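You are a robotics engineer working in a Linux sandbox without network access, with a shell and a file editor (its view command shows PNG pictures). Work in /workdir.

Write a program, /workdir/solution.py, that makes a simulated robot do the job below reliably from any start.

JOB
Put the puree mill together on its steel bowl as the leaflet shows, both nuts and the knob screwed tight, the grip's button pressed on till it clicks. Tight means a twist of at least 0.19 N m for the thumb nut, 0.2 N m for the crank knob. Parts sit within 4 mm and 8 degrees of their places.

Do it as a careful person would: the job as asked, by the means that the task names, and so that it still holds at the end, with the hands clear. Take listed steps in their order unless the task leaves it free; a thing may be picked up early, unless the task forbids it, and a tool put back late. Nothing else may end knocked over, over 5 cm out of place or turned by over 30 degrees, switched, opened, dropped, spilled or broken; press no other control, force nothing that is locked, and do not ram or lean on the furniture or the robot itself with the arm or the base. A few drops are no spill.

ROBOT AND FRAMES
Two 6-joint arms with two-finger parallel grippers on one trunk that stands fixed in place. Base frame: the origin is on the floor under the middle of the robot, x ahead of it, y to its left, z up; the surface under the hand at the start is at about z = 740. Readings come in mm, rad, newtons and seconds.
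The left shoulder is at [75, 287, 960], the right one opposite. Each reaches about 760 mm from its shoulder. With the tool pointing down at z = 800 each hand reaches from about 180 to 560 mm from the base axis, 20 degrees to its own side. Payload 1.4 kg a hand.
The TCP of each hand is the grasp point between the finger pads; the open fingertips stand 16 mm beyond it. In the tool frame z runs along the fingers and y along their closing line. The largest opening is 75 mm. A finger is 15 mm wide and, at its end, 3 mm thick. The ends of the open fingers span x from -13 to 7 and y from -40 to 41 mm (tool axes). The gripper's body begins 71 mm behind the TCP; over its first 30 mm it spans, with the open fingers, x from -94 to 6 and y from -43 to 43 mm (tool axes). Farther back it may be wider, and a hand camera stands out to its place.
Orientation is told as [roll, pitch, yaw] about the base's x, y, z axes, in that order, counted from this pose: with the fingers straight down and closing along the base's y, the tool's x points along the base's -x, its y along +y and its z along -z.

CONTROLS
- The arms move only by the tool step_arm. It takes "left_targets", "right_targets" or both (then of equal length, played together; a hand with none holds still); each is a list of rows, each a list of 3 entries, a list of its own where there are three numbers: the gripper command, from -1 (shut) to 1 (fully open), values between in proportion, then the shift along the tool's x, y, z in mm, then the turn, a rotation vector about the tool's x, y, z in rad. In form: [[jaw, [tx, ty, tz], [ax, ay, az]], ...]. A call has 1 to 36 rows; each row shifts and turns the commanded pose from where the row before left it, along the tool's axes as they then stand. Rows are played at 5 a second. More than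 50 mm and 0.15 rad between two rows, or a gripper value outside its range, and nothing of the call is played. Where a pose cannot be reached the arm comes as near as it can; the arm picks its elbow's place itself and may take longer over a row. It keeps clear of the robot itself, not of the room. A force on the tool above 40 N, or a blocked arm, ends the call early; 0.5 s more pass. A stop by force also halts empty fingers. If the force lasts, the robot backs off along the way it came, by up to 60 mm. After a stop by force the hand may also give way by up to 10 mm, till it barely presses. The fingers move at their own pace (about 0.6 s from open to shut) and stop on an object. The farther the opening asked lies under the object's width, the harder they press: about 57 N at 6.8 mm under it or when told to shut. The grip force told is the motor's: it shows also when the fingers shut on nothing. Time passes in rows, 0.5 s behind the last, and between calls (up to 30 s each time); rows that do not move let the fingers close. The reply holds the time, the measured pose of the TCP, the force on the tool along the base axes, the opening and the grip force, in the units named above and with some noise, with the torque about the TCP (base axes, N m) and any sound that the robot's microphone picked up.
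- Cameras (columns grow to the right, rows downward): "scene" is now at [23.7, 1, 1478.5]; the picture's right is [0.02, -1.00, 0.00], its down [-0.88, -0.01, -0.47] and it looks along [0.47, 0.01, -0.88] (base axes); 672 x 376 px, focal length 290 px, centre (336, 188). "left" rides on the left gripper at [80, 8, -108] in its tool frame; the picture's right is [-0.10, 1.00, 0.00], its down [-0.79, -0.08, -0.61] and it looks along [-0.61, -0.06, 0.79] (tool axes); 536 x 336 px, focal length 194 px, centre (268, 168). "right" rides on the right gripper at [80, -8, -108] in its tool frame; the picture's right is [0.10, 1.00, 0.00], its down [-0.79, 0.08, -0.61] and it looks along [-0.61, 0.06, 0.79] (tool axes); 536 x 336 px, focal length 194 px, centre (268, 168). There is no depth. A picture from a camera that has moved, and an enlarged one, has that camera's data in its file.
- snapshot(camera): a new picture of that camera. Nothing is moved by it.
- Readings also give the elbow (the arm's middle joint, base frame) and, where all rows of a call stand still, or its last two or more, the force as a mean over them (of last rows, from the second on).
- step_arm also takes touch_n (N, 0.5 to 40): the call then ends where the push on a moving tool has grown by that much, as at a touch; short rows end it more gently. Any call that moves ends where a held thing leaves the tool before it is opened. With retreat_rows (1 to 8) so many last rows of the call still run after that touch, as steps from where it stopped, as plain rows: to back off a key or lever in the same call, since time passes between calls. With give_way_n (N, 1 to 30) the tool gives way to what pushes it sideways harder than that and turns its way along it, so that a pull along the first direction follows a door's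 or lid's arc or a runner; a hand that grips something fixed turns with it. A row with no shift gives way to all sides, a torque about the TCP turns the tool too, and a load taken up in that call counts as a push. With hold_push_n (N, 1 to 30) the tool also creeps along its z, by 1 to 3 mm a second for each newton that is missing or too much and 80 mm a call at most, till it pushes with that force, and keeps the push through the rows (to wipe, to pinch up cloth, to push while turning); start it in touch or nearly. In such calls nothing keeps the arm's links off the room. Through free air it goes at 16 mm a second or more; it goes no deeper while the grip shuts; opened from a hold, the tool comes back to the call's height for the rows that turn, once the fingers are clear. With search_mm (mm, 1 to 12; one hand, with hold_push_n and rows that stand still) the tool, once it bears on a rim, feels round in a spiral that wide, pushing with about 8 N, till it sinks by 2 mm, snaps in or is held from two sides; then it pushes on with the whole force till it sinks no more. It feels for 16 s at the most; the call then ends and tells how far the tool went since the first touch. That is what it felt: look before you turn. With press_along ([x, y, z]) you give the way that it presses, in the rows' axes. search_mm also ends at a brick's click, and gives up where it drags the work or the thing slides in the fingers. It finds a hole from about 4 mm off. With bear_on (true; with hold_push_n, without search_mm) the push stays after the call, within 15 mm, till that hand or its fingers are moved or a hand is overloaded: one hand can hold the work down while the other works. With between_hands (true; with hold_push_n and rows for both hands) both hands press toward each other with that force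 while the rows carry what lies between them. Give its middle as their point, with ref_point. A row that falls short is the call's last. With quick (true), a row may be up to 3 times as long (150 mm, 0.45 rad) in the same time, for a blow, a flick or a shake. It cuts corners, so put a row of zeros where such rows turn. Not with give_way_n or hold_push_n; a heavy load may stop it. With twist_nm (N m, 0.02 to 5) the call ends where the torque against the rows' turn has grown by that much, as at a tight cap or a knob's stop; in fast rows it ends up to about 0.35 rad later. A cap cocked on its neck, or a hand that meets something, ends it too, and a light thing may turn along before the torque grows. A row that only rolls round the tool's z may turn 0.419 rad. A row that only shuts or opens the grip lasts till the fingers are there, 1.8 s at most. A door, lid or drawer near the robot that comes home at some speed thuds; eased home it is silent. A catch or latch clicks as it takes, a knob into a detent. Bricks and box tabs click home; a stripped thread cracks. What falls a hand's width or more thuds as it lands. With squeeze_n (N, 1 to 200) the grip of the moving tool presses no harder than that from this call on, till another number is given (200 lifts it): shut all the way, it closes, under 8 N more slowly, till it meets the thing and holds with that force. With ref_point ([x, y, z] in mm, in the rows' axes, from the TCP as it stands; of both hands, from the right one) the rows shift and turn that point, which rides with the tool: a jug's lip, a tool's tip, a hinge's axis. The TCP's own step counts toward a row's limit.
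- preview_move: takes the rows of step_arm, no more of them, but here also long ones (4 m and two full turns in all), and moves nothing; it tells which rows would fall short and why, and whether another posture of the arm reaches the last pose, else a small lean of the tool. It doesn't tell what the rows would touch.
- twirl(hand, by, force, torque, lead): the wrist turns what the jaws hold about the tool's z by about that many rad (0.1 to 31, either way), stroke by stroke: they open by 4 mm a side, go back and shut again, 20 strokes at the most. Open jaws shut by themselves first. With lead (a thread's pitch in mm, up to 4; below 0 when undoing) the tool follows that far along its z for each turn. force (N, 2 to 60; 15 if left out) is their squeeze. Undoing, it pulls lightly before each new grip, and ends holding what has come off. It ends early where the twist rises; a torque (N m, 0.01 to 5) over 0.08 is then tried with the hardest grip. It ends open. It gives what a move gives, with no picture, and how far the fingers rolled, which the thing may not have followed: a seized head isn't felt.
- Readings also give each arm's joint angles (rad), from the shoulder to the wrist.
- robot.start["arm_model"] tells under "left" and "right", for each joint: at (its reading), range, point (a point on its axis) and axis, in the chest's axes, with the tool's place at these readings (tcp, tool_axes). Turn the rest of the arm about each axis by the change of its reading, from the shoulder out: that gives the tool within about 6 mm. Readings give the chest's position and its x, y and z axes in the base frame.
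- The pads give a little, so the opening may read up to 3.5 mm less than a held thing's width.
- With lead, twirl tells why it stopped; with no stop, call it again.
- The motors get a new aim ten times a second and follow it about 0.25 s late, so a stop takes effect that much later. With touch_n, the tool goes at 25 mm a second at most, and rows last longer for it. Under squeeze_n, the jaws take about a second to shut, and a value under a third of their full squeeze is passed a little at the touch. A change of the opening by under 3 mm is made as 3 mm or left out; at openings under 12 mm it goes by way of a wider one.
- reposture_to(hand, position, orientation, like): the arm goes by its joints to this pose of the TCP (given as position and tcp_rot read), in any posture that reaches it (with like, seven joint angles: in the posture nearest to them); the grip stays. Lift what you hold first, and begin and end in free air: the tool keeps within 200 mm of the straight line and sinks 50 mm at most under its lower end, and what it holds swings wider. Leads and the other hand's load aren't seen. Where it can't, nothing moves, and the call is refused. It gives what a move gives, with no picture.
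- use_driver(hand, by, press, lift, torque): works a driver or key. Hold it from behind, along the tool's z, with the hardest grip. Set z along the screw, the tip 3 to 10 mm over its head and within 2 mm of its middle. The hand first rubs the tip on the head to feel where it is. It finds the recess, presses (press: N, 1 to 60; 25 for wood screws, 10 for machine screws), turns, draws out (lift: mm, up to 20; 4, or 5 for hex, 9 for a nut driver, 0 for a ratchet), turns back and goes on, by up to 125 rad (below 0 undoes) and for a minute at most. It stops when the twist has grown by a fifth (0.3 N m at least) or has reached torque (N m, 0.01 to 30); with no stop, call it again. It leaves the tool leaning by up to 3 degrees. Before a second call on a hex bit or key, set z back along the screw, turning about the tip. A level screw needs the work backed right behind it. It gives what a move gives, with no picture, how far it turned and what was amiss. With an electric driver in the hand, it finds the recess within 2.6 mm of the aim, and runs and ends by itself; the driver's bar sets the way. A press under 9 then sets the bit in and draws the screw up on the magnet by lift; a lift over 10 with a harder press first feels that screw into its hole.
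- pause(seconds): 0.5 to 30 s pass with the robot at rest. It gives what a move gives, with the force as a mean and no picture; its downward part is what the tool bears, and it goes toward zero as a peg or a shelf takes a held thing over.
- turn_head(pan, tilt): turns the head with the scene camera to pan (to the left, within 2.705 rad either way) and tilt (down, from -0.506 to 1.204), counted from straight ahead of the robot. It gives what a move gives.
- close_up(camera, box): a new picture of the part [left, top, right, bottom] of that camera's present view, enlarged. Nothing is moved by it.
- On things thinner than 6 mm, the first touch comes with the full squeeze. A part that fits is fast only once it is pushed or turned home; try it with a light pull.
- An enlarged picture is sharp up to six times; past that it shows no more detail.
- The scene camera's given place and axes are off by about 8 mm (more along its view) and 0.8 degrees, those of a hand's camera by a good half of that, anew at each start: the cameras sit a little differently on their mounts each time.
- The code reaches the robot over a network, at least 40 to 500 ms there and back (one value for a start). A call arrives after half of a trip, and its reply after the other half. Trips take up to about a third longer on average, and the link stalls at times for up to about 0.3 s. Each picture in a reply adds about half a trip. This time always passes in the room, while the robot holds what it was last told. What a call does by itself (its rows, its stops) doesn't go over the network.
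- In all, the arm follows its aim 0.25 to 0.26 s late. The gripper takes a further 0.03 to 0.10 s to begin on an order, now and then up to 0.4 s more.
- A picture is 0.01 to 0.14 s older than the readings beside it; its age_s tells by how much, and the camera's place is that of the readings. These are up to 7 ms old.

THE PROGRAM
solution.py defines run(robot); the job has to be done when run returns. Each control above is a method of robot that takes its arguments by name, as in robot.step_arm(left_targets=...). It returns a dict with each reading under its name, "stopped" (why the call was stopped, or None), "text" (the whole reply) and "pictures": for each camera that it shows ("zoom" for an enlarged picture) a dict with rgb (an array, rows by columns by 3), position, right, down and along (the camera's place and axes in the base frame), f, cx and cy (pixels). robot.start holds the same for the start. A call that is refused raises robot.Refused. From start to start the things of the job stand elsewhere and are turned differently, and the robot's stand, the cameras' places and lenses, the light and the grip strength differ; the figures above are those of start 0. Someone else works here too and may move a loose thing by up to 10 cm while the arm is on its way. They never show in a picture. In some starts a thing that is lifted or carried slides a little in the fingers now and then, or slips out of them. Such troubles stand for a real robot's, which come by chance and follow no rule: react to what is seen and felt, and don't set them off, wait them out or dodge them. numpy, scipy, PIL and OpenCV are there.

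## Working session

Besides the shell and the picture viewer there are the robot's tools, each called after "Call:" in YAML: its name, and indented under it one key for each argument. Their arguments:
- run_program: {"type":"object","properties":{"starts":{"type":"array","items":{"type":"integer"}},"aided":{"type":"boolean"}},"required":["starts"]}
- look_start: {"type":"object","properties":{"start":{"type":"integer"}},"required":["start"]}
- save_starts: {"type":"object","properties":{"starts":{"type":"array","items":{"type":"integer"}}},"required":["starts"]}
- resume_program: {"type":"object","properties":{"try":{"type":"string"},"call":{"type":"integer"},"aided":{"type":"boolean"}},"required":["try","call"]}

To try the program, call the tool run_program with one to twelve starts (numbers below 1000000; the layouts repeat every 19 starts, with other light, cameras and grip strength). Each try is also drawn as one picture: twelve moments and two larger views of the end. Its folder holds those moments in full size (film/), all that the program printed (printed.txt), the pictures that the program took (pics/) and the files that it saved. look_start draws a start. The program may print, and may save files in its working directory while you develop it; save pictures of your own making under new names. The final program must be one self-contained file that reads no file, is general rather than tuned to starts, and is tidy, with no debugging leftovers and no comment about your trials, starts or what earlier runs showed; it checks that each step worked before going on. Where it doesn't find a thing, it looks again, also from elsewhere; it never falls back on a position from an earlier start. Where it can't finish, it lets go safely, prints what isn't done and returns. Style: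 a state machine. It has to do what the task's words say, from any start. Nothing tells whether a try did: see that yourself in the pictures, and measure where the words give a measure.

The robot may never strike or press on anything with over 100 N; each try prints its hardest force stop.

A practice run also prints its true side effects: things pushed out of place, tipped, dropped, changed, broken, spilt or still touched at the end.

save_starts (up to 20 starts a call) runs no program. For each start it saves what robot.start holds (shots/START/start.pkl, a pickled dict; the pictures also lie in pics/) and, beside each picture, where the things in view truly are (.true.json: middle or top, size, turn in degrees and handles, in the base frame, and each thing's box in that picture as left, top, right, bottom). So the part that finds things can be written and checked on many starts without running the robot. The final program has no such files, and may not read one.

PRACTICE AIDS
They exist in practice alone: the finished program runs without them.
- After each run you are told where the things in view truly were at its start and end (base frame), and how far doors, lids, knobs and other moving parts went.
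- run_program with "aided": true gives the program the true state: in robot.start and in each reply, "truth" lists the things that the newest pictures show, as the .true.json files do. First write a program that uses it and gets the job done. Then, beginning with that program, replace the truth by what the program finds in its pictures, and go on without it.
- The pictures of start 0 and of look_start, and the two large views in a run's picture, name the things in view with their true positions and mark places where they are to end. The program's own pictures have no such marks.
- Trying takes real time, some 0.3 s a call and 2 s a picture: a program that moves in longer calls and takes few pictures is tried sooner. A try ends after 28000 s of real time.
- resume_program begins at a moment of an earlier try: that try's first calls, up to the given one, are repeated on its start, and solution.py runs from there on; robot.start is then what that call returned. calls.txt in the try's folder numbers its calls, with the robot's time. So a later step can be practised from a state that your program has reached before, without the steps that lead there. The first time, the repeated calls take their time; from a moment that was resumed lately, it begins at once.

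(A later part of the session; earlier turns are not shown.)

View /workdir/m.png

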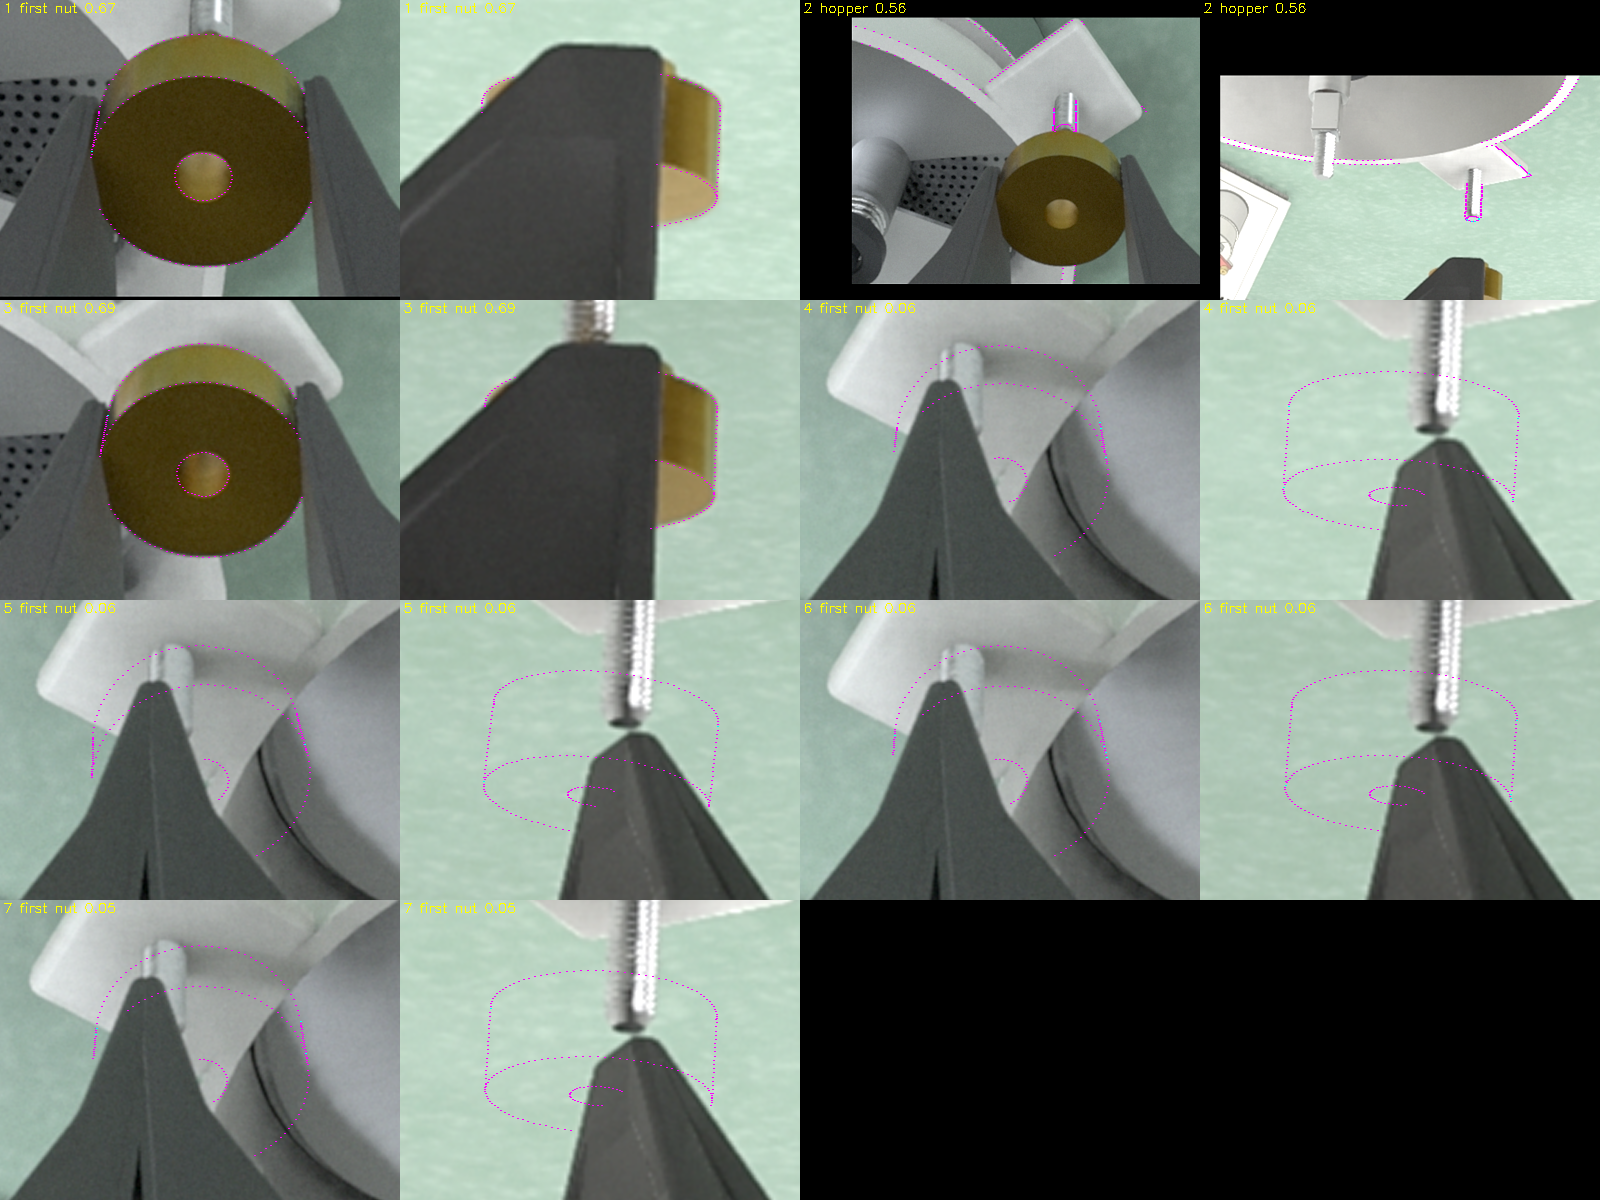

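```bash
cd /workdir; ls; ls src dev runs; wc -l src/* dev/*.py solution.py; cat src/10_geometry.py src/20_table.py
```

```text
dev
lay.py
layouts.txt
m.png
m0.png
m1.png
mont.py
pics
runs
shots
solution.py
src
start0
dev:
__pycache__
base.py
dims.py
exp.py
exp2.py
lib.py
mill.py
mock.py
reg0.py
reg1.py
reg2.py
t1.py
t10.py
t11.py
t2.py
t3.py
t4.py
t5.py
t6.py
t7.py
t8.py
t9.py
wall.py

runs:
002_start0
003_start0
004_start0
005_start0
006_start0
007_start0
008_start0
009_start0
010_start0
011_start0
012_start0
013_start0

src:
10_geometry.py
20_table.py
30_shapes.py
35_parts.py
40_fit.py
50_arm.py
60_bench.py
   113 src/10_geometry.py
   151 src/20_table.py
   122 src/30_shapes.py
   197 src/35_parts.py
   149 src/40_fit.py
   248 src/50_arm.py
   172 src/60_bench.py
    38 dev/base.py
    64 dev/dims.py
    31 dev/exp.py
   131 dev/exp2.py
    41 dev/lib.py
  1152 dev/mill.py
    35 dev/mock.py
    40 dev/reg0.py
    85 dev/reg1.py
    27 dev/reg2.py
     8 dev/t1.py
    47 dev/t10.py
     5 dev/t11.py
     9 dev/t2.py
    23 dev/t3.py
     3 dev/t4.py
    21 dev/t5.py
    22 dev/t6.py
    13 dev/t7.py
     7 dev/t8.py
    10 dev/t9.py
    10 dev/wall.py
    21 solution.py
  2995 total
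"""Assembles the puree mill on its bowl.

The scene camera maps the table's speckle; each picture of a hand camera is
matched to that map, which tells where the hand truly is.  Parts are located by
fitting the edges of their shapes to the pictures.  Lengths are in mm, angles
in rad, and poses are 4 x 4 matrices in the frame of the table map.
"""
import functools
import itertools

import cv2
import numpy as np
from scipy import ndimage
from scipy.optimize import least_squares
from scipy.spatial.distance import cdist
from scipy.spatial.transform import Rotation

TABLE_Z = 740.0
UP = np.array([0.0, 0.0, 1.0])
DEG = np.pi / 180
TOOL_DOWN = np.diag([-1.0, 1.0, -1.0])
FULL_OPENING = 75.0
SIDES = {"left": 1, "right": -1}


class Setback(Exception):
    """A step did not work out; the state machine decides how to go on."""


# ---------------------------------------------------------------- geometry

def frame(rotation=np.eye(3), position=(0, 0, 0)):
    pose = np.eye(4)
    pose[:3, :3] = rotation
    pose[:3, 3] = position
    return pose


def turn(rotvec):
    return cv2.Rodrigues(np.asarray(rotvec, float))[0]


def rotvec_of(rotation):
    return Rotation.from_matrix(rotation).as_rotvec()


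def inverse(pose):
    return frame(pose[:3, :3].T, -pose[:3, :3].T @ pose[:3, 3])


def apply(pose, points):
    return np.asarray(points, float) @ pose[:3, :3].T + pose[:3, 3]


def upright(x, y, z=TABLE_Z, yaw=0.0):
    return frame(turn(UP * yaw), (x, y, z))


def tool_pose(position, yaw=0.0, lean=0.0):
    """Fingers down, the camera looking toward yaw; lean swings the fingers that way."""
    return frame(turn(UP * yaw) @ turn([0, -lean, 0]) @ TOOL_DOWN, position)


def shifted(pose, shift):
    return frame(pose[:3, :3], pose[:3, 3] + shift)


def nudged(pose, change):
    """The pose shifted by change[:3] and turned about its own origin by change[3:]."""
    return frame(turn(change[3:]) @ pose[:3, :3], pose[:3, 3] + change[:3])


def change_between(start, end):
    return np.r_[end[:3, 3] - start[:3, 3], rotvec_of(end[:3, :3] @ start[:3, :3].T)]


def yaw_of(pose):
    return np.arctan2(pose[1, 0] - pose[0, 1], pose[0, 0] + pose[1, 1])


def tilt_of(pose):
    return np.arccos(np.clip(pose[2, 2], -1, 1))


def bearing(vector):
    return np.arctan2(vector[1], vector[0])


def heading(angle):
    return np.array([np.cos(angle), np.sin(angle), 0.0])


def wrapped(angle, period=2 * np.pi):
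    return (angle + period / 2) % period - period / 2


def norm(vectors):
    return np.linalg.norm(vectors, axis=-1)


def unit(vectors):
    return vectors / np.maximum(norm(vectors), 1e-9)[..., None]


def blurred(image, sigma):
    return cv2.GaussianBlur(image, (0, 0), sigma)


def peak_offset(before, at, after):
    """Where a parabola through three samples peaks, counted from the middle one."""
    return 0.5 * (before - after) / np.minimum(before - 2 * at + after, -1e-9)


# ---------------------------------------------------------------- pictures and the table map

class View:
    """A picture with its camera's pose and lens."""

    def __init__(self, picture, pose=None):
        self.rgb = np.asarray(picture["rgb"], np.uint8)
        self.f = picture["f"]
        self.centre = np.array([picture["cx"], picture["cy"]]) - 0.5
        self.size = np.array(self.rgb.shape[1::-1])
        axes = np.column_stack([picture["right"], picture["down"], picture["along"]])
        self.told_pose = frame(Rotation.from_matrix(axes).as_matrix(), picture["position"])
        self.pose = self.told_pose if pose is None else pose
        self.matched = None
        self.edge_cache = {}

    def smooth(self):
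        return blurred(self.rgb.astype(np.float32), 0.7)

    def edge_maps(self, step, border):
        """The strength of edges in each of eight directions, in cells of step pixels and with an empty border."""
        if (step, border) not in self.edge_cache:
            small = cv2.resize(self.smooth, None, fx=1 / step, fy=1 / step, interpolation=cv2.INTER_AREA)
            across, down = (cv2.Sobel(small, cv2.CV_32F, *order) / 8 for order in ((1, 0), (0, 1)))
            slopes = [norm(across * float(np.cos(angle)) + down * float(np.sin(angle))) for angle in np.arange(8) * np.pi / 8]
            self.edge_cache[step, border] = [
                np.pad(edge_strength(np.maximum(slopes[i] - slopes[i - 4], 0), small.mean(axis=2)), border) for i in range(8)]
        return self.edge_cache[step, border]

    def project(self, points, pose=None):
        local = apply(inverse(self.pose if pose is None else pose), points)
        return self.centre + self.f * local[..., :2] / np.maximum(local[..., 2:], 1.0)

    def rays(self, pixels, pose=None):
        flat = (np.asarray(pixels, float) - self.centre) / self.f
        rotation = (self.pose if pose is None else pose)[:3, :3]
        return flat @ rotation[:, :2].T + rotation[:, 2]

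    def on_level(self, pixels, z=TABLE_Z, pose=None):
        eye = (self.pose if pose is None else pose)[:3, 3]
        rays = self.rays(pixels, pose)
        return eye + rays * (z - eye[2]) / rays[..., 2:]

    def shows(self, pixels, border=0):
        return np.all((pixels >= border) & (pixels <= self.size - 1 - border), axis=-1)

    def from_above(self, corner, shape, z=TABLE_Z):
        """The picture laid on a level, 1 mm a cell (rows along x), and the cells it covers."""
        back = inverse(self.pose)
        lens = np.array([[self.f, 0, self.centre[0]], [0, self.f, self.centre[1]], [0, 0, 1]])
        warp = lens @ np.column_stack([back[:3, 1], back[:3, 0], apply(back, [*corner, z])])
        flags = cv2.INTER_LINEAR | cv2.WARP_INVERSE_MAP
        size = (int(shape[1]), int(shape[0]))
        covered = cv2.warpPerspective(np.full(self.rgb.shape[:2], 255, np.uint8), warp, size, flags=flags)
        depth = warp[2, 0] * np.arange(size[0]) + warp[2, 1] * np.arange(size[1])[:, None] + warp[2, 2]
        return cv2.warpPerspective(self.rgb, warp, size, flags=flags), (covered == 255) & (depth > 0)


def edge_strength(slope, brightness):
    """From 0 for grain to 1 for a clear edge."""
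    ratio = (slope / (2.0 + 0.03 * brightness)) ** 2
    return ratio / (1 + ratio)


def log_colours(rgb, sigma=1.0):
    return np.log(blurred(rgb.astype(np.float32), sigma) + 4)


def greenness(logs):
    return logs[..., 1] - 0.5 * (logs[..., 0] + logs[..., 2])


def speckle(rgb, covered):
    """The fine grain of the green table top at even contrast, and where it is seen."""
    logs = log_colours(rgb)
    grey = logs.mean(axis=2)
    bare = covered & (greenness(logs) > 0.07) & (np.abs(grey - blurred(grey, 2.3)) < 0.09)
    bare = cv2.erode(bare.astype(np.float32), np.ones((5, 5), np.uint8))

    def local_mean(values, sigma):
        return blurred(values * bare, sigma) / np.maximum(blurred(bare, sigma), 1e-3)

    grain = grey - local_mean(grey, 3.5)
    return np.clip(grain / np.sqrt(local_mean(grain ** 2, 8) + 1e-6), -2.5, 2.5) * bare, bare


class TableMap:
    """The table top seen from above; it locates any camera that sees enough of it."""

    CORNER = np.array([0, -900])
    SHAPE = np.array([1000, 1800])

    def __init__(self, views):
        grain, count = np.zeros((2, *self.SHAPE), np.float32)
        for view in views:
            part, bare = speckle(*view.from_above(self.CORNER, self.SHAPE))
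            grain += part
            count += bare
        self.grain = grain / np.maximum(count, 1)
        self.bare = count > 0

    def matches(self, view, reach, half, spacing):
        """Pixels of the view and the table points that they show, sought within reach."""
        eye = view.pose[:3, 3]
        span = np.clip(2.2 * (eye[2] - TABLE_Z), 200, 480)
        border = half + reach
        low = np.maximum(eye[:2] - span - self.CORNER, border).astype(int)
        high = np.minimum(eye[:2] + span - self.CORNER, self.SHAPE - border - 1).astype(int)
        grain, bare = speckle(*view.from_above(self.CORNER + low, high - low))
        filled = cv2.blur(bare, (2 * half + 1, 2 * half + 1))
        seen, true = [], []
        for row, col in itertools.product(*(range(half, n - half, spacing) for n in grain.shape)):
            if filled[row, col] < 0.75:
                continue
            r, c = low + (row, col)
            score = cv2.matchTemplate(self.grain[r - border:r + border + 1, c - border:c + border + 1],
                                      grain[row - half:row + half + 1, col - half:col + half + 1], cv2.TM_CCORR)
            i, j = np.unravel_index(score.argmax(), score.shape)
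            if 0 < min(i, j) and max(i, j) < 2 * reach and score[i, j] > 0.22 * (2 * half + 1) ** 2:
                offset = (i + peak_offset(*score[i - 1:i + 2, j]), j + peak_offset(*score[i, j - 1:j + 2]))
                seen.append([*(self.CORNER + (r, c)), TABLE_Z])
                true.append([*(self.CORNER + (r, c) + offset - reach), TABLE_Z])
        return view.project(np.reshape(seen, (-1, 3))), np.reshape(true, (-1, 3))

    def locate(self, view, reach):
        """Corrects view.pose; returns the matched pixels and points, or None with the pose kept."""
        guess = view.pose
        spacing = int(np.clip((guess[2, 3] - TABLE_Z) / 12, 8, 20))
        pixels, points = self.matches(view, reach, 18, spacing + 8)
        if len(points) < 10:
            return None
        warp, agree = cv2.findHomography(view.on_level(pixels)[:, :2], points[:, :2], cv2.RANSAC, 2.0)
        if warp is None or agree.sum() < 10:
            return None
        pixels, points = pixels[agree.ravel() > 0], points[agree.ravel() > 0]
        for stage in range(3):
            if stage:
                pixels, points = self.matches(view, 4, 14, spacing)
            if len(points) < 10:
                break
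            fit = least_squares(lambda x: (view.project(points, nudged(view.pose, x)) - pixels).ravel(),
                                np.zeros(6), loss="soft_l1", f_scale=0.3, x_scale=[1, 1, 1, .005, .005, .005])
            view.pose = nudged(view.pose, fit.x)
            close = norm(view.on_level(pixels) - points) < 0.9
            if stage and close.sum() >= 25 and close.mean() > 0.5 and norm(fit.x[:3]) < 1.0:
                return pixels[close], points[close]
        view.pose = guess
        return None
```

```bash
cd /workdir; cat src/30_shapes.py src/35_parts.py src/40_fit.py
```

```text
# ---------------------------------------------------------------- shapes

class Outline:
    """Signed distance to a flat polygon, looked up in a grid."""

    MARGIN = 12.0

    def __init__(self, polygon, holes=()):
        polygon = np.array(polygon, float)
        self.low = polygon.min(axis=0) - self.MARGIN
        self.high = polygon.max(axis=0) + self.MARGIN
        self.cell = max(0.2, np.max(self.high - self.low) / 1200)
        inside = np.zeros(np.ceil((self.high - self.low) / self.cell).astype(int)[::-1] + 1, np.uint8)
        for points, value in [(polygon, 1)] + [(hole, 0) for hole in holes]:
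            corners = np.round((np.array(points) - self.low) / self.cell * 16).astype(np.int32)
            cv2.fillPoly(inside, [corners], value, shift=4)
        self.grid = self.cell * (cv2.distanceTransform(1 - inside, cv2.DIST_L2, 5)
                                 - cv2.distanceTransform(inside, cv2.DIST_L2, 5) + inside)

    def distance(self, points):
        near = np.clip(points, self.low, self.high)
        cells = np.round((near - self.low) / self.cell).astype(int)
        return self.grid[cells[:, 1], cells[:, 0]] + norm(points - near)


def ring_points(radius, centre=(0, 0), count=48, start=0.0, end=2 * np.pi):
    angles = np.linspace(start, end, count + 1)
    return np.column_stack([np.cos(angles), np.sin(angles)]) * radius + centre


def rectangle(x0, x1, y0, y1, rounding=0.0):
    corners = [(x1 - rounding, y1 - rounding), (x0 + rounding, y1 - rounding),
               (x0 + rounding, y0 + rounding), (x1 - rounding, y0 + rounding)]
    points = np.vstack([ring_points(rounding, corner, 5 if rounding else 0, i * np.pi / 2, (i + 1) * np.pi / 2)
                        for i, corner in enumerate(corners)])
    return np.vstack([points, points[:1]])


class Shape:
    """A rigid thing as solids, which hide and collide, and as the edges that pictures show of it."""

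    def __init__(self):
        self.solids, self.cones = [], []
        self.points, self.tangents = np.zeros((2, 0, 3))

    def lathe(self, profile, centre=(0, 0)):
        """A solid turned about an upright axis; the profile is a list of (radius, height)."""
        outline = Outline([(r or -3.0, z) for r, z in profile])
        self.solids.append(lambda p: outline.distance(np.column_stack([norm(p[:, :2] - centre), p[:, 2]])))
        return self

    def prism(self, polygon, low, high, holes=(), axes=(0, 1, 2)):
        outline = Outline(polygon, holes)

        def distance(points):
            flat = outline.distance(points[:, axes[:2]])
            along = np.maximum(low - points[:, axes[2]], points[:, axes[2]] - high)
            return np.where((flat > 0) & (along > 0), np.hypot(flat, along), np.maximum(flat, along))

        self.solids.append(distance)
        return self

    def edge(self, line, z=None, spacing=None):
        """An edge along a list of points, which are (x, y) if the level z is given."""
        line = np.array(line, float)
        if z is not None:
            line = np.column_stack([line, np.broadcast_to(z, len(line))])
        lengths = np.r_[0, np.cumsum(norm(np.diff(line, axis=0)))]
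        spacing = spacing or np.clip(lengths[-1] / 100, 0.5, 2.0)
        marks = np.arange(spacing / 2, lengths[-1], spacing)
        points = np.column_stack([np.interp(marks, lengths, values) for values in line.T])
        tangents = unit(np.diff(line, axis=0))[np.searchsorted(lengths, marks) - 1]
        self.points, self.tangents = np.vstack([self.points, points]), np.vstack([self.tangents, tangents])
        return self

    def rings(self, *rings, centre=(0, 0)):
        for radius, z in rings:
            self.edge(ring_points(radius, centre, 180), z)
        return self

    def flank(self, *profile, centre=(0, 0)):
        """A turned surface whose contour shows as an edge."""
        self.cones += [(np.array(centre, float), *a, *b) for a, b in zip(profile, profile[1:])]
        return self

    def distance(self, points):
        return np.min([solid(points) for solid in self.solids], axis=0)

    def edges_from(self, eye):
        points, tangents = [self.points], [self.tangents]
        for centre, r0, z0, r1, z1 in self.cones:
            offset = eye[:2] - centre
            cosine = (r0 + (r1 - r0) * (eye[2] - z0) / (z1 - z0)) / norm(offset)
            count = int(np.clip(abs(z1 - z0) / 0.5, 1, 40))
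            share = (np.arange(count)[:, None] + 0.5) / count
            for side in (-1, 1) if abs(cosine) < 0.95 else ():
                outward = heading(bearing(offset) + side * np.arccos(cosine))
                start, end = (np.r_[centre, z] + r * outward for r, z in ((r0, z0), (r1, z1)))
                points.append(start + share * (end - start))
                tangents.append(np.tile(unit(end - start), (count, 1)))
        return np.vstack(points), np.vstack(tangents)


def clearance(points, bodies):
    """Distance from each point to the nearest of the (shape, pose) bodies."""
    return np.min([shape.distance(apply(inverse(pose), points)) for shape, pose in bodies], axis=0)


def in_sight(points, eye, bodies):
    """Which points no body hides from the eye."""
    rays, ranges = unit(eye - points), np.minimum(norm(eye - points) - 25, 400)
    travelled = np.full(len(points), 0.7)
    seen = np.ones(len(points), bool)
    active = np.arange(len(points))
    while len(active):
        room = clearance(points[active] + rays[active] * travelled[active, None], bodies)
        seen[active[room < -0.1]] = False
        travelled[active] += np.maximum(room, 0.6)
        active = active[(room >= -0.1) & (travelled[active] < ranges[active])]
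    return seen


# ---------------------------------------------------------------- the mill's parts

STUD_X, PIN_X, REST_HEIGHT = 86.0, 50.0, 14.0


def bowl_shape():
    shape = Shape().lathe([(0, 0), (63, 0), (66, 5), (66, 74), (63, 74), (63, 9), (59, 5), (0, 5)])
    return shape.rings((66, 74), (63, 74), (66, 5), (63, 0), (59, 5)).flank((66, 5), (66, 74))


def hopper_shape():
    shape = Shape().lathe([(47.8, 0), (59, 0), (61.6, 14.1), (67.1, 14.1), (67.1, 16.3), (62, 16.3), (72, 66),
                           (68.35, 66), (56.9, 3.1), (47.8, 3.1)])
    shape.rings((72, 66), (68.35, 66), (47.8, 3.1), (56.9, 3.1), (67.1, 14.1), (67.1, 16.3), (59, 0))
    for side in (1, -1):
        stud = (side * STUD_X, 0)
        shape.prism(side * rectangle(70, 100.6, -14.8, 14.8), 59, 65)
        shape.edge(side * np.array([(73, 14.8), (100.6, 14.8), (100.6, -14.8), (73, -14.8)]), 65)
        shape.lathe([(0, 65), (2.7, 65), (2.7, 84), (0, 84)], stud)
        shape.flank((2.7, 66), (2.7, 83.5), centre=stud).rings((2.25, 84), centre=stud)
    return shape.flank((62, 16.3), (72, 66))


def disc_shape():
    shape = Shape().lathe([(0, 0), (56, 0), (56, 3), (6.1, 3), (6.1, 31), (4, 35), (0, 35)])
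    return shape.rings((56, 3), (56, 0), (4, 35)).flank((6.1, 3), (6.1, 31), (4, 35))


def paddle_shape():
    sweep, square = 330 * DEG, rectangle(-3.85, 3.85, -3.85, 3.85)

    def rise(angles):
        return 1.4 + 24.6 * (angles / sweep) ** 2

    def blade(points):
        angles, radii = np.arctan2(points[:, 1], points[:, 0]) % (2 * np.pi), norm(points[:, :2])
        return np.max([radii - 53, np.abs(points[:, 2] + 0.8 - rise(angles)) - 0.8,
                       radii * np.minimum(angles - sweep, 2 * np.pi - angles)], axis=0)

    shape = Shape().lathe([(6.5, 0), (11, 0), (11, 37.8), (5.9, 37.8), (5.9, 71.5), (2.6, 71.5), (2.6, 95.9),
                           (0, 95.9), (0, 34), (6.5, 34)]).prism(square, 71.5, 82.8)
    shape.solids.append(blade)
    shape.rings((11, 37.8), (5.9, 37.8), (2.25, 95.9)).edge(square, 82.8).edge(square, 71.5)
    shape.flank((11, 26), (11, 37.8)).flank((5.9, 37.8), (5.9, 71.5)).flank((2.7, 83), (2.7, 95))
    for corner in square[:4]:
        shape.edge([(*corner, 71.5), (*corner, 82.8)])
    for angle in (0, sweep):
        shape.edge([18 * heading(angle)[:2], 53 * heading(angle)[:2]], rise(angle))
    return shape.edge(ring_points(53, count=180, end=sweep), rise(np.linspace(0, sweep, 181)))


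def spring_shape():
    shape = Shape().lathe([(7.5, 0), (9.1, 0), (9.1, 13.2), (7.5, 13.2)])
    return shape.rings((9.2, 13.0), (7.4, 13.0), (9.2, 1.2)).flank((9.2, 1.2), (9.2, 13.0))


def collar_shape():
    shape = Shape().lathe([(6.6, 0), (13, 0), (13, 6), (7.4, 6), (6.6, 5.2)])
    return shape.rings((13, 6), (13, 0), (6.6, 5.2), (6.6, 0.8)).flank((13, 0), (13, 6))


def nut_shape(radius):
    shape = Shape().lathe([(3.25, 0), (8, 0), (8, 4), (radius, 4), (radius, 14), (3.25, 14)])
    return shape.rings((radius, 14), (radius, 4), (3.25, 14)).flank((radius, 4), (radius, 14))


def bar_shape():
    outline = rectangle(-100, 100, -13, 13)
    holes = [ring_points(3.75, (STUD_X, 0)), ring_points(3.75, (-STUD_X, 0)), ring_points(6.45)]
    shape = Shape().prism(outline, 0, 6, holes)
    for line in (outline, *holes):
        shape.edge(line, 6).edge(line, 0)
    return shape


def rest_shape():
    shape = Shape().prism(rectangle(-50, 50, -6, 6), 0, 8)
    for x in (-50, 50):
        outline = rectangle(x - 5, x + 5, -24, 24)
        shape.prism(outline, 0, REST_HEIGHT).edge(outline, REST_HEIGHT)
    return shape


def crank_shape():
    outline, square, pin = rectangle(-11.5, 61, -11, 11, 7.7), rectangle(-4.15, 4.15, -4.15, 4.15), (PIN_X, 0)
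    shape = Shape().prism(outline, 0, 12, [square]).edge(outline, 12).edge(outline, 0).edge(square, 12)
    shape.lathe([(0, 12), (3.95, 12), (3.95, 46.3), (2.75, 46.3), (2.75, 54.4), (0, 54.4)], pin)
    shape.flank((3.95, 12), (3.95, 46.3), centre=pin).flank((2.75, 46.3), (2.75, 53.4), centre=pin)
    return shape.rings((3.95, 12), (3.5, 46.3), (2.2, 54.4), centre=pin)


def grip_shape():
    barrel = [(9.9, 0), (11.5, 8.5), (12.1, 17), (11.5, 25.5), (9.9, 33)]
    return Shape().lathe([(5.35, 0), *barrel, (5.35, 34)]).rings((9.9, 33), (9.9, 1), (5.35, 34)).flank(*barrel)


def button_shape():
    profile = [(8.45, 0), (8.45, 11), (5, 14)]
    return Shape().lathe([(3, 0), *profile, (0, 14), (0, 9), (3, 9)]).rings(*profile).flank(*profile)


class Part:
    """A thing on the table.

    width is what the fingers span on it and tip_z how far down they reach; period is the turn about its
    axis after which it looks the same, or 0 if it is round.
    """

    def __init__(self, name, shape, width=0.0, tip_z=0.0, period=0.0):
        self.name, self.shape, self.width, self.tip_z, self.period = name, shape, width, tip_z, period
        self.radius, self.height = norm(shape.points[:, :2]).max(), shape.points[:, 2].max()
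        self.pose = None

    @property
    def body(self):
        return self.shape, self.pose

    def grasps(self, lean):
        """Poses of the tool, in the part's frame, in which the fingers can close on it."""
        tip = UP * (self.tip_z + 6 * abs(np.sin(lean)))
        to_tcp = frame(position=-TIP_Z * UP)
        if self.name in ("bar", "crank"):
            return [tool_pose(tip + (x, 0, 0), yaw, lean) @ to_tcp
                    for x in ((-24, 24) if self.name == "bar" else (10,)) for yaw in (0, np.pi)]
        grasp = tool_pose(tip + (6 * np.sin(lean), 0, 0), 0, lean) @ to_tcp
        if self.name in ("bowl", "hopper"):
            radius, top, slant = (64.5, 74, 0.0) if self.name == "bowl" else (70.2, 66, 10.5 * DEG)
            depth = top - self.tip_z
            pad_middle = 0.4 * depth * (np.tan(39 * DEG - lean) - np.tan(lean))
            rim = frame(turn([slant, 0, 0]), (0, -radius, top))
            sides = [rim @ tool_pose(-pad_middle * heading(yaw) - depth * UP, yaw, lean) @ to_tcp for yaw in (0, np.pi)]
            return [upright(0, 0, 0, yaw) @ grasp for yaw in np.arange(24) * 15 * DEG for grasp in sides
                    if self.name == "bowl" or abs(np.cos(yaw)) > 0.6]
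        return [upright(0, 0, 0, yaw) @ grasp for yaw in np.arange(24) * 15 * DEG]


def make_parts():
    parts = [Part("bowl", bowl_shape(), 4, 44), Part("hopper", hopper_shape(), 4, 43, np.pi),
             Part("disc", disc_shape(), 12, 12), Part("paddle", paddle_shape(), 12, 46, 2 * np.pi),
             Part("spring", spring_shape(), 18, 3), Part("collar", collar_shape(), 26, 1.3),
             Part("bar", bar_shape(), 26, -3, np.pi), Part("rest", rest_shape(), period=np.pi),
             Part("first nut", nut_shape(13), 26, 4), Part("second nut", nut_shape(13), 26, 4),
             Part("crank", crank_shape(), 22, 2.5, 2 * np.pi), Part("knob", nut_shape(15), 30, 4),
             Part("grip", grip_shape(), 24, 8), Part("button", button_shape(), 17, 3)]
    return {part.name: part for part in parts}


# ---------------------------------------------------------------- the gripper

TIP_Z = 16.0
FINGER_LEVELS = [-70, -52, -46, -32, -24, -18, -11.3, -4, TIP_Z]
FINGER_BACKS = [-96, -96, -80, -53, -42.5, -36, -29.3, -22.35, -6.2]
FINGER_DEPTHS = [33, 33, 30, 16.3, 12.8, 10.3, 7.5, 6.1, 2.4]


def finger_shape():
    """One finger, its pad in the plane y = 0."""

    def distance(points):
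        x, y, z = points.T
        return np.max([x - 6, 0.75 * (np.interp(z, FINGER_LEVELS, FINGER_BACKS) - x), -y,
                       0.9 * (y - np.interp(z, FINGER_LEVELS, FINGER_DEPTHS)), z - TIP_Z, -70 - z], axis=0)

    shape = Shape().edge([(6, 2.6, 15), (6, 7.5, -11.3), (6, 10.3, -18), (6, 16.3, -32)], spacing=0.7)
    shape.edge([(5.6, 0.4, 15.6), (5.6, 2.2, 15.6)], spacing=0.25)
    shape.edge([(4.5, 0, 16), (-6.2, 0.08, 16), (-22.35, 0.2, -4), (-42.5, 1.9, -24)], spacing=0.9)
    shape.solids.append(distance)
    return shape


FINGER = finger_shape()
PALM = Shape().prism(rectangle(-96, 6, -46, 46), -88, -59).lathe([(0, -200), (29, -200), (29, -88), (0, -88)], (-44, 0))


def trunk_shape():
    shape = Shape().prism(rectangle(-20, 163, -435, 435), TABLE_Z, 858)
    for side in SIDES.values():
        shape.lathe([(0, 858), (50, 858), (50, 1000), (0, 1000)], (60, 300 * side))
    return shape


def fingers_at(opening):
    return [(FINGER, frame(np.diag([1, side, 1]), (0, side * opening / 2, 0))) for side in (1, -1)]


@functools.lru_cache(maxsize=None)
def hand_balls(opening):
    """The hand with its camera as rows of x, y, z and radius in the tool's frame."""
    balls = [(x, y, -74, 17) for x in (-82, -57, -32, -7) for y in (-32, -11, 11, 32)]
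    balls += [(-44, 0, z, 36) for z in (-110, -140, -170)] + [(x, 0, -119, 14) for x in (10, 35, 60)] + [(88, 0, -119, 22)]
    for z in (16, 12, 7, 1, -5, -12, -20, -28, -36, -44, -52, -64):
        back, depth = np.interp(z, FINGER_LEVELS, FINGER_BACKS), np.interp(z, FINGER_LEVELS, FINGER_DEPTHS)
        balls += [(x, side * (opening / 2 + y), z, (TIP_Z - z) / 16)
                  for x in np.linspace(back, 6, int((6 - back) / 11) + 2) for y in (0, depth) for side in (1, -1)]
    return np.array(balls, float)


# ---------------------------------------------------------------- fitting shapes to pictures

class EdgeTrack:
    """The edges of some bodies as one view shows them, and the picture's edges near them."""

    def __init__(self, view, bodies, others=()):
        eye = view.pose[:3, 3]
        points, tangents = [], []
        for shape, pose in bodies:
            local_points, local_tangents = shape.edges_from(apply(inverse(pose), eye))
            points.append(apply(pose, local_points))
            tangents.append(local_tangents @ pose[:3, :3].T)
        points, tangents = np.vstack(points), np.vstack(tangents)
        keep = view.shows(view.project(points), 3) & ((points - eye) @ view.pose[:3, 2] > 20)
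        keep[keep] = in_sight(points[keep], eye, [*bodies, *others])
        self.view, self.points, self.tangents = view, points[keep], tangents[keep]
        self.scale = view.f / max(np.median((points - eye) @ view.pose[:3, 2]), 30)
        self.pixels = self.normals = self.offsets = self.strengths = None

    def place(self, motion):
        points = apply(motion, self.points)
        self.pixels = self.view.project(points)
        along = unit(self.view.project(points + 0.1 * self.tangents @ motion[:3, :3].T) - self.pixels)
        self.normals = along[:, ::-1] * (1, -1)

    def shift_scores(self, motion, step, radius):
        """How much edge the points meet under each shift in the picture, by up to radius steps of so many pixels."""
        self.place(motion)
        maps, size = self.view.edge_maps(step, radius), 2 * radius + 1
        sectors = np.round(np.arctan2(self.normals[:, 1], self.normals[:, 0]) / (np.pi / 8)).astype(int) % 8
        cells = np.round((self.pixels + 0.5) / step - 0.5).astype(int)
        inside = np.flatnonzero(np.all((cells >= 0) & (cells + size <= maps[0].shape[::-1]), axis=1))
        stride = len(inside) // 250 + 1
        scores = np.zeros((size, size), np.float32)
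        for sector, (col, row) in zip(sectors[inside[::stride]].tolist(), cells[inside[::stride]].tolist()):
            scores += maps[sector][row:row + size, col:col + size]
        return scores * stride

    def scan(self, motion, radius):
        """Notes the picture's edges that cross each point's normal within so many pixels."""
        self.place(motion)
        steps = np.arange(-np.ceil(radius) - 2, np.ceil(radius) + 2.1, 0.5)
        along = self.normals[:, ::-1] * (1, -1)
        lines = []
        for side in (-1.5, 0, 1.5):
            spots = ((self.pixels + side * along)[:, None] + self.normals[:, None] * steps[:, None]).astype(np.float32)
            lines.append(cv2.remap(self.view.smooth, spots, None, cv2.INTER_CUBIC, borderMode=cv2.BORDER_REPLICATE))
        colours = np.mean(lines, axis=0)
        slope = norm(colours[:, 2:] - colours[:, :-2])
        crosswise = norm(lines[2] - lines[0])[:, 2:-2] / 3
        before, at, after = slope[:, :-2], slope[:, 1:-1], slope[:, 2:]
        peaks = (at >= before) & (at > after) & (at > 0.4 * ndimage.maximum_filter1d(at, 13, axis=1))
        self.offsets = steps[2:-2] + 0.5 * np.clip(peak_offset(before, at, after), -1, 1)
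        self.strengths = peaks * edge_strength(np.maximum(at - 1.5 * crosswise, 0), colours[:, 2:-2].mean(axis=2))

    def travel(self, motion):
        return np.sum((self.view.project(apply(motion, self.points)) - self.pixels) * self.normals, axis=1)

    def pull(self, motion, tolerance):
        """For each point, the way to its likeliest edge in pixels and how much that counts."""
        gaps = self.offsets - self.travel(motion)[:, None]
        weights = self.strengths * np.exp(-0.5 * (gaps / tolerance) ** 2)
        best = (np.arange(len(gaps)), weights.argmax(axis=1))
        return gaps[best], weights[best]


class Fit:
    """The pose at which a group of shapes best matches the edges in some views.

    shapes are (shape, pose within the group); spread gives the expected error of the guess along and about
    its own axes; others are bodies that may be in the way.
    """

    EDGE_NOISE = 1.5

    def __init__(self, shapes, guess, views, spread, others=()):
        self.shapes, self.guess, self.views, self.others = shapes, guess, views, others
        self.spread = np.maximum(spread, 1e-6)
        self.change = np.zeros(6)
        self.score, self.seen = 0.0, 0
        self.covariance = np.diag(self.spread ** 2)
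        self.refine(self.search())

    @property
    def pose(self):
        return self.pose_at(self.change)

    def pose_at(self, change):
        return self.guess @ frame(turn(change[3:]), change[:3])

    def tracks(self):
        bodies = [(shape, self.pose @ place) for shape, place in self.shapes]
        tracks = [EdgeTrack(view, bodies, self.others) for view in self.views]
        return [track for track in tracks if len(track.points) >= 8], inverse(self.pose)

    def search(self):
        """Tries poses on a grid that spans twice the spread; returns the grid's pitch."""
        size = max(norm(apply(place, shape.points)).max() for shape, place in self.shapes)
        pitch = float(np.clip(size / 50, 0.7, 2.0))
        steps = np.array([pitch] * 3 + [2 * pitch / size] * 3)
        marks = [step * np.arange(-count, count + 1) for step, count in zip(steps, np.round(2 * self.spread / steps))]
        shifts = np.array(list(itertools.product(*marks[:3])))
        best, best_change, tracks = 0.0, self.change, None
        for rotation in itertools.product(*marks[3:]):
            if tracks is None or norm(rotation - self.change[3:]) > 0.35:
                self.change = np.r_[0, 0, 0, rotation]
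                tracks, back = self.tracks()
            motion = self.pose_at(np.r_[0, 0, 0, rotation]) @ back
            total = np.zeros(len(shifts))
            for track in tracks:
                step = max(1, round(pitch * track.scale))
                radius = int(norm(shifts[0]) * track.scale / step / 4 + 1) * 5
                middle = apply(motion, track.points.mean(axis=0))
                cells = (track.view.project(middle + shifts @ self.guess[:3, :3].T) - track.view.project(middle)) / step
                total += ndimage.map_coordinates(track.shift_scores(motion, step, radius), radius + cells.T[::-1], order=1)
            total *= 1 - 0.02 * (norm(shifts / self.spread[:3]) ** 2 + norm(rotation / self.spread[3:]) ** 2)
            if total.max() > best:
                best, best_change = total.max(), np.r_[shifts[total.argmax()], rotation]
        self.change = best_change
        return pitch

    def refine(self, tolerance):
        for stage in ((1.0, 1.0, 0.7, 0.7, 0.5, 0.35), (0.25, 0.1, 0.0, 0.0)):
            tracks, back = self.tracks()
            if not tracks:
                return
            for track in tracks:
                track.scan(np.eye(4), 2.5 * (0.8 + stage[0] * tolerance * track.scale))
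            for share in stage:
                weights = self.improve(tracks, back, share * tolerance)
        self.score, self.seen = weights.mean(), len(weights)

    def improve(self, tracks, back, tolerance):
        """One weighted least-squares step toward the edges."""
        information, gradient = np.eye(6), -self.change / self.spread
        motion, all_weights = self.pose @ back, []
        for track in tracks:
            gaps, weights = track.pull(motion, 0.8 + tolerance * track.scale)
            slopes = np.column_stack([track.travel(self.pose_at(self.change + step) @ back)
                                      for step in np.diag(1e-3 * self.spread)])
            slopes = (slopes - track.travel(motion)[:, None]) / (1e-3 * self.EDGE_NOISE)
            information += slopes.T @ (slopes * weights[:, None])
            gradient += slopes.T @ (gaps * weights) / self.EDGE_NOISE
            all_weights.append(weights)
        self.change = self.change + np.linalg.solve(information, gradient) * self.spread
        self.covariance = np.linalg.inv(information) * np.outer(self.spread, self.spread)
        return np.concatenate(all_weights)
```

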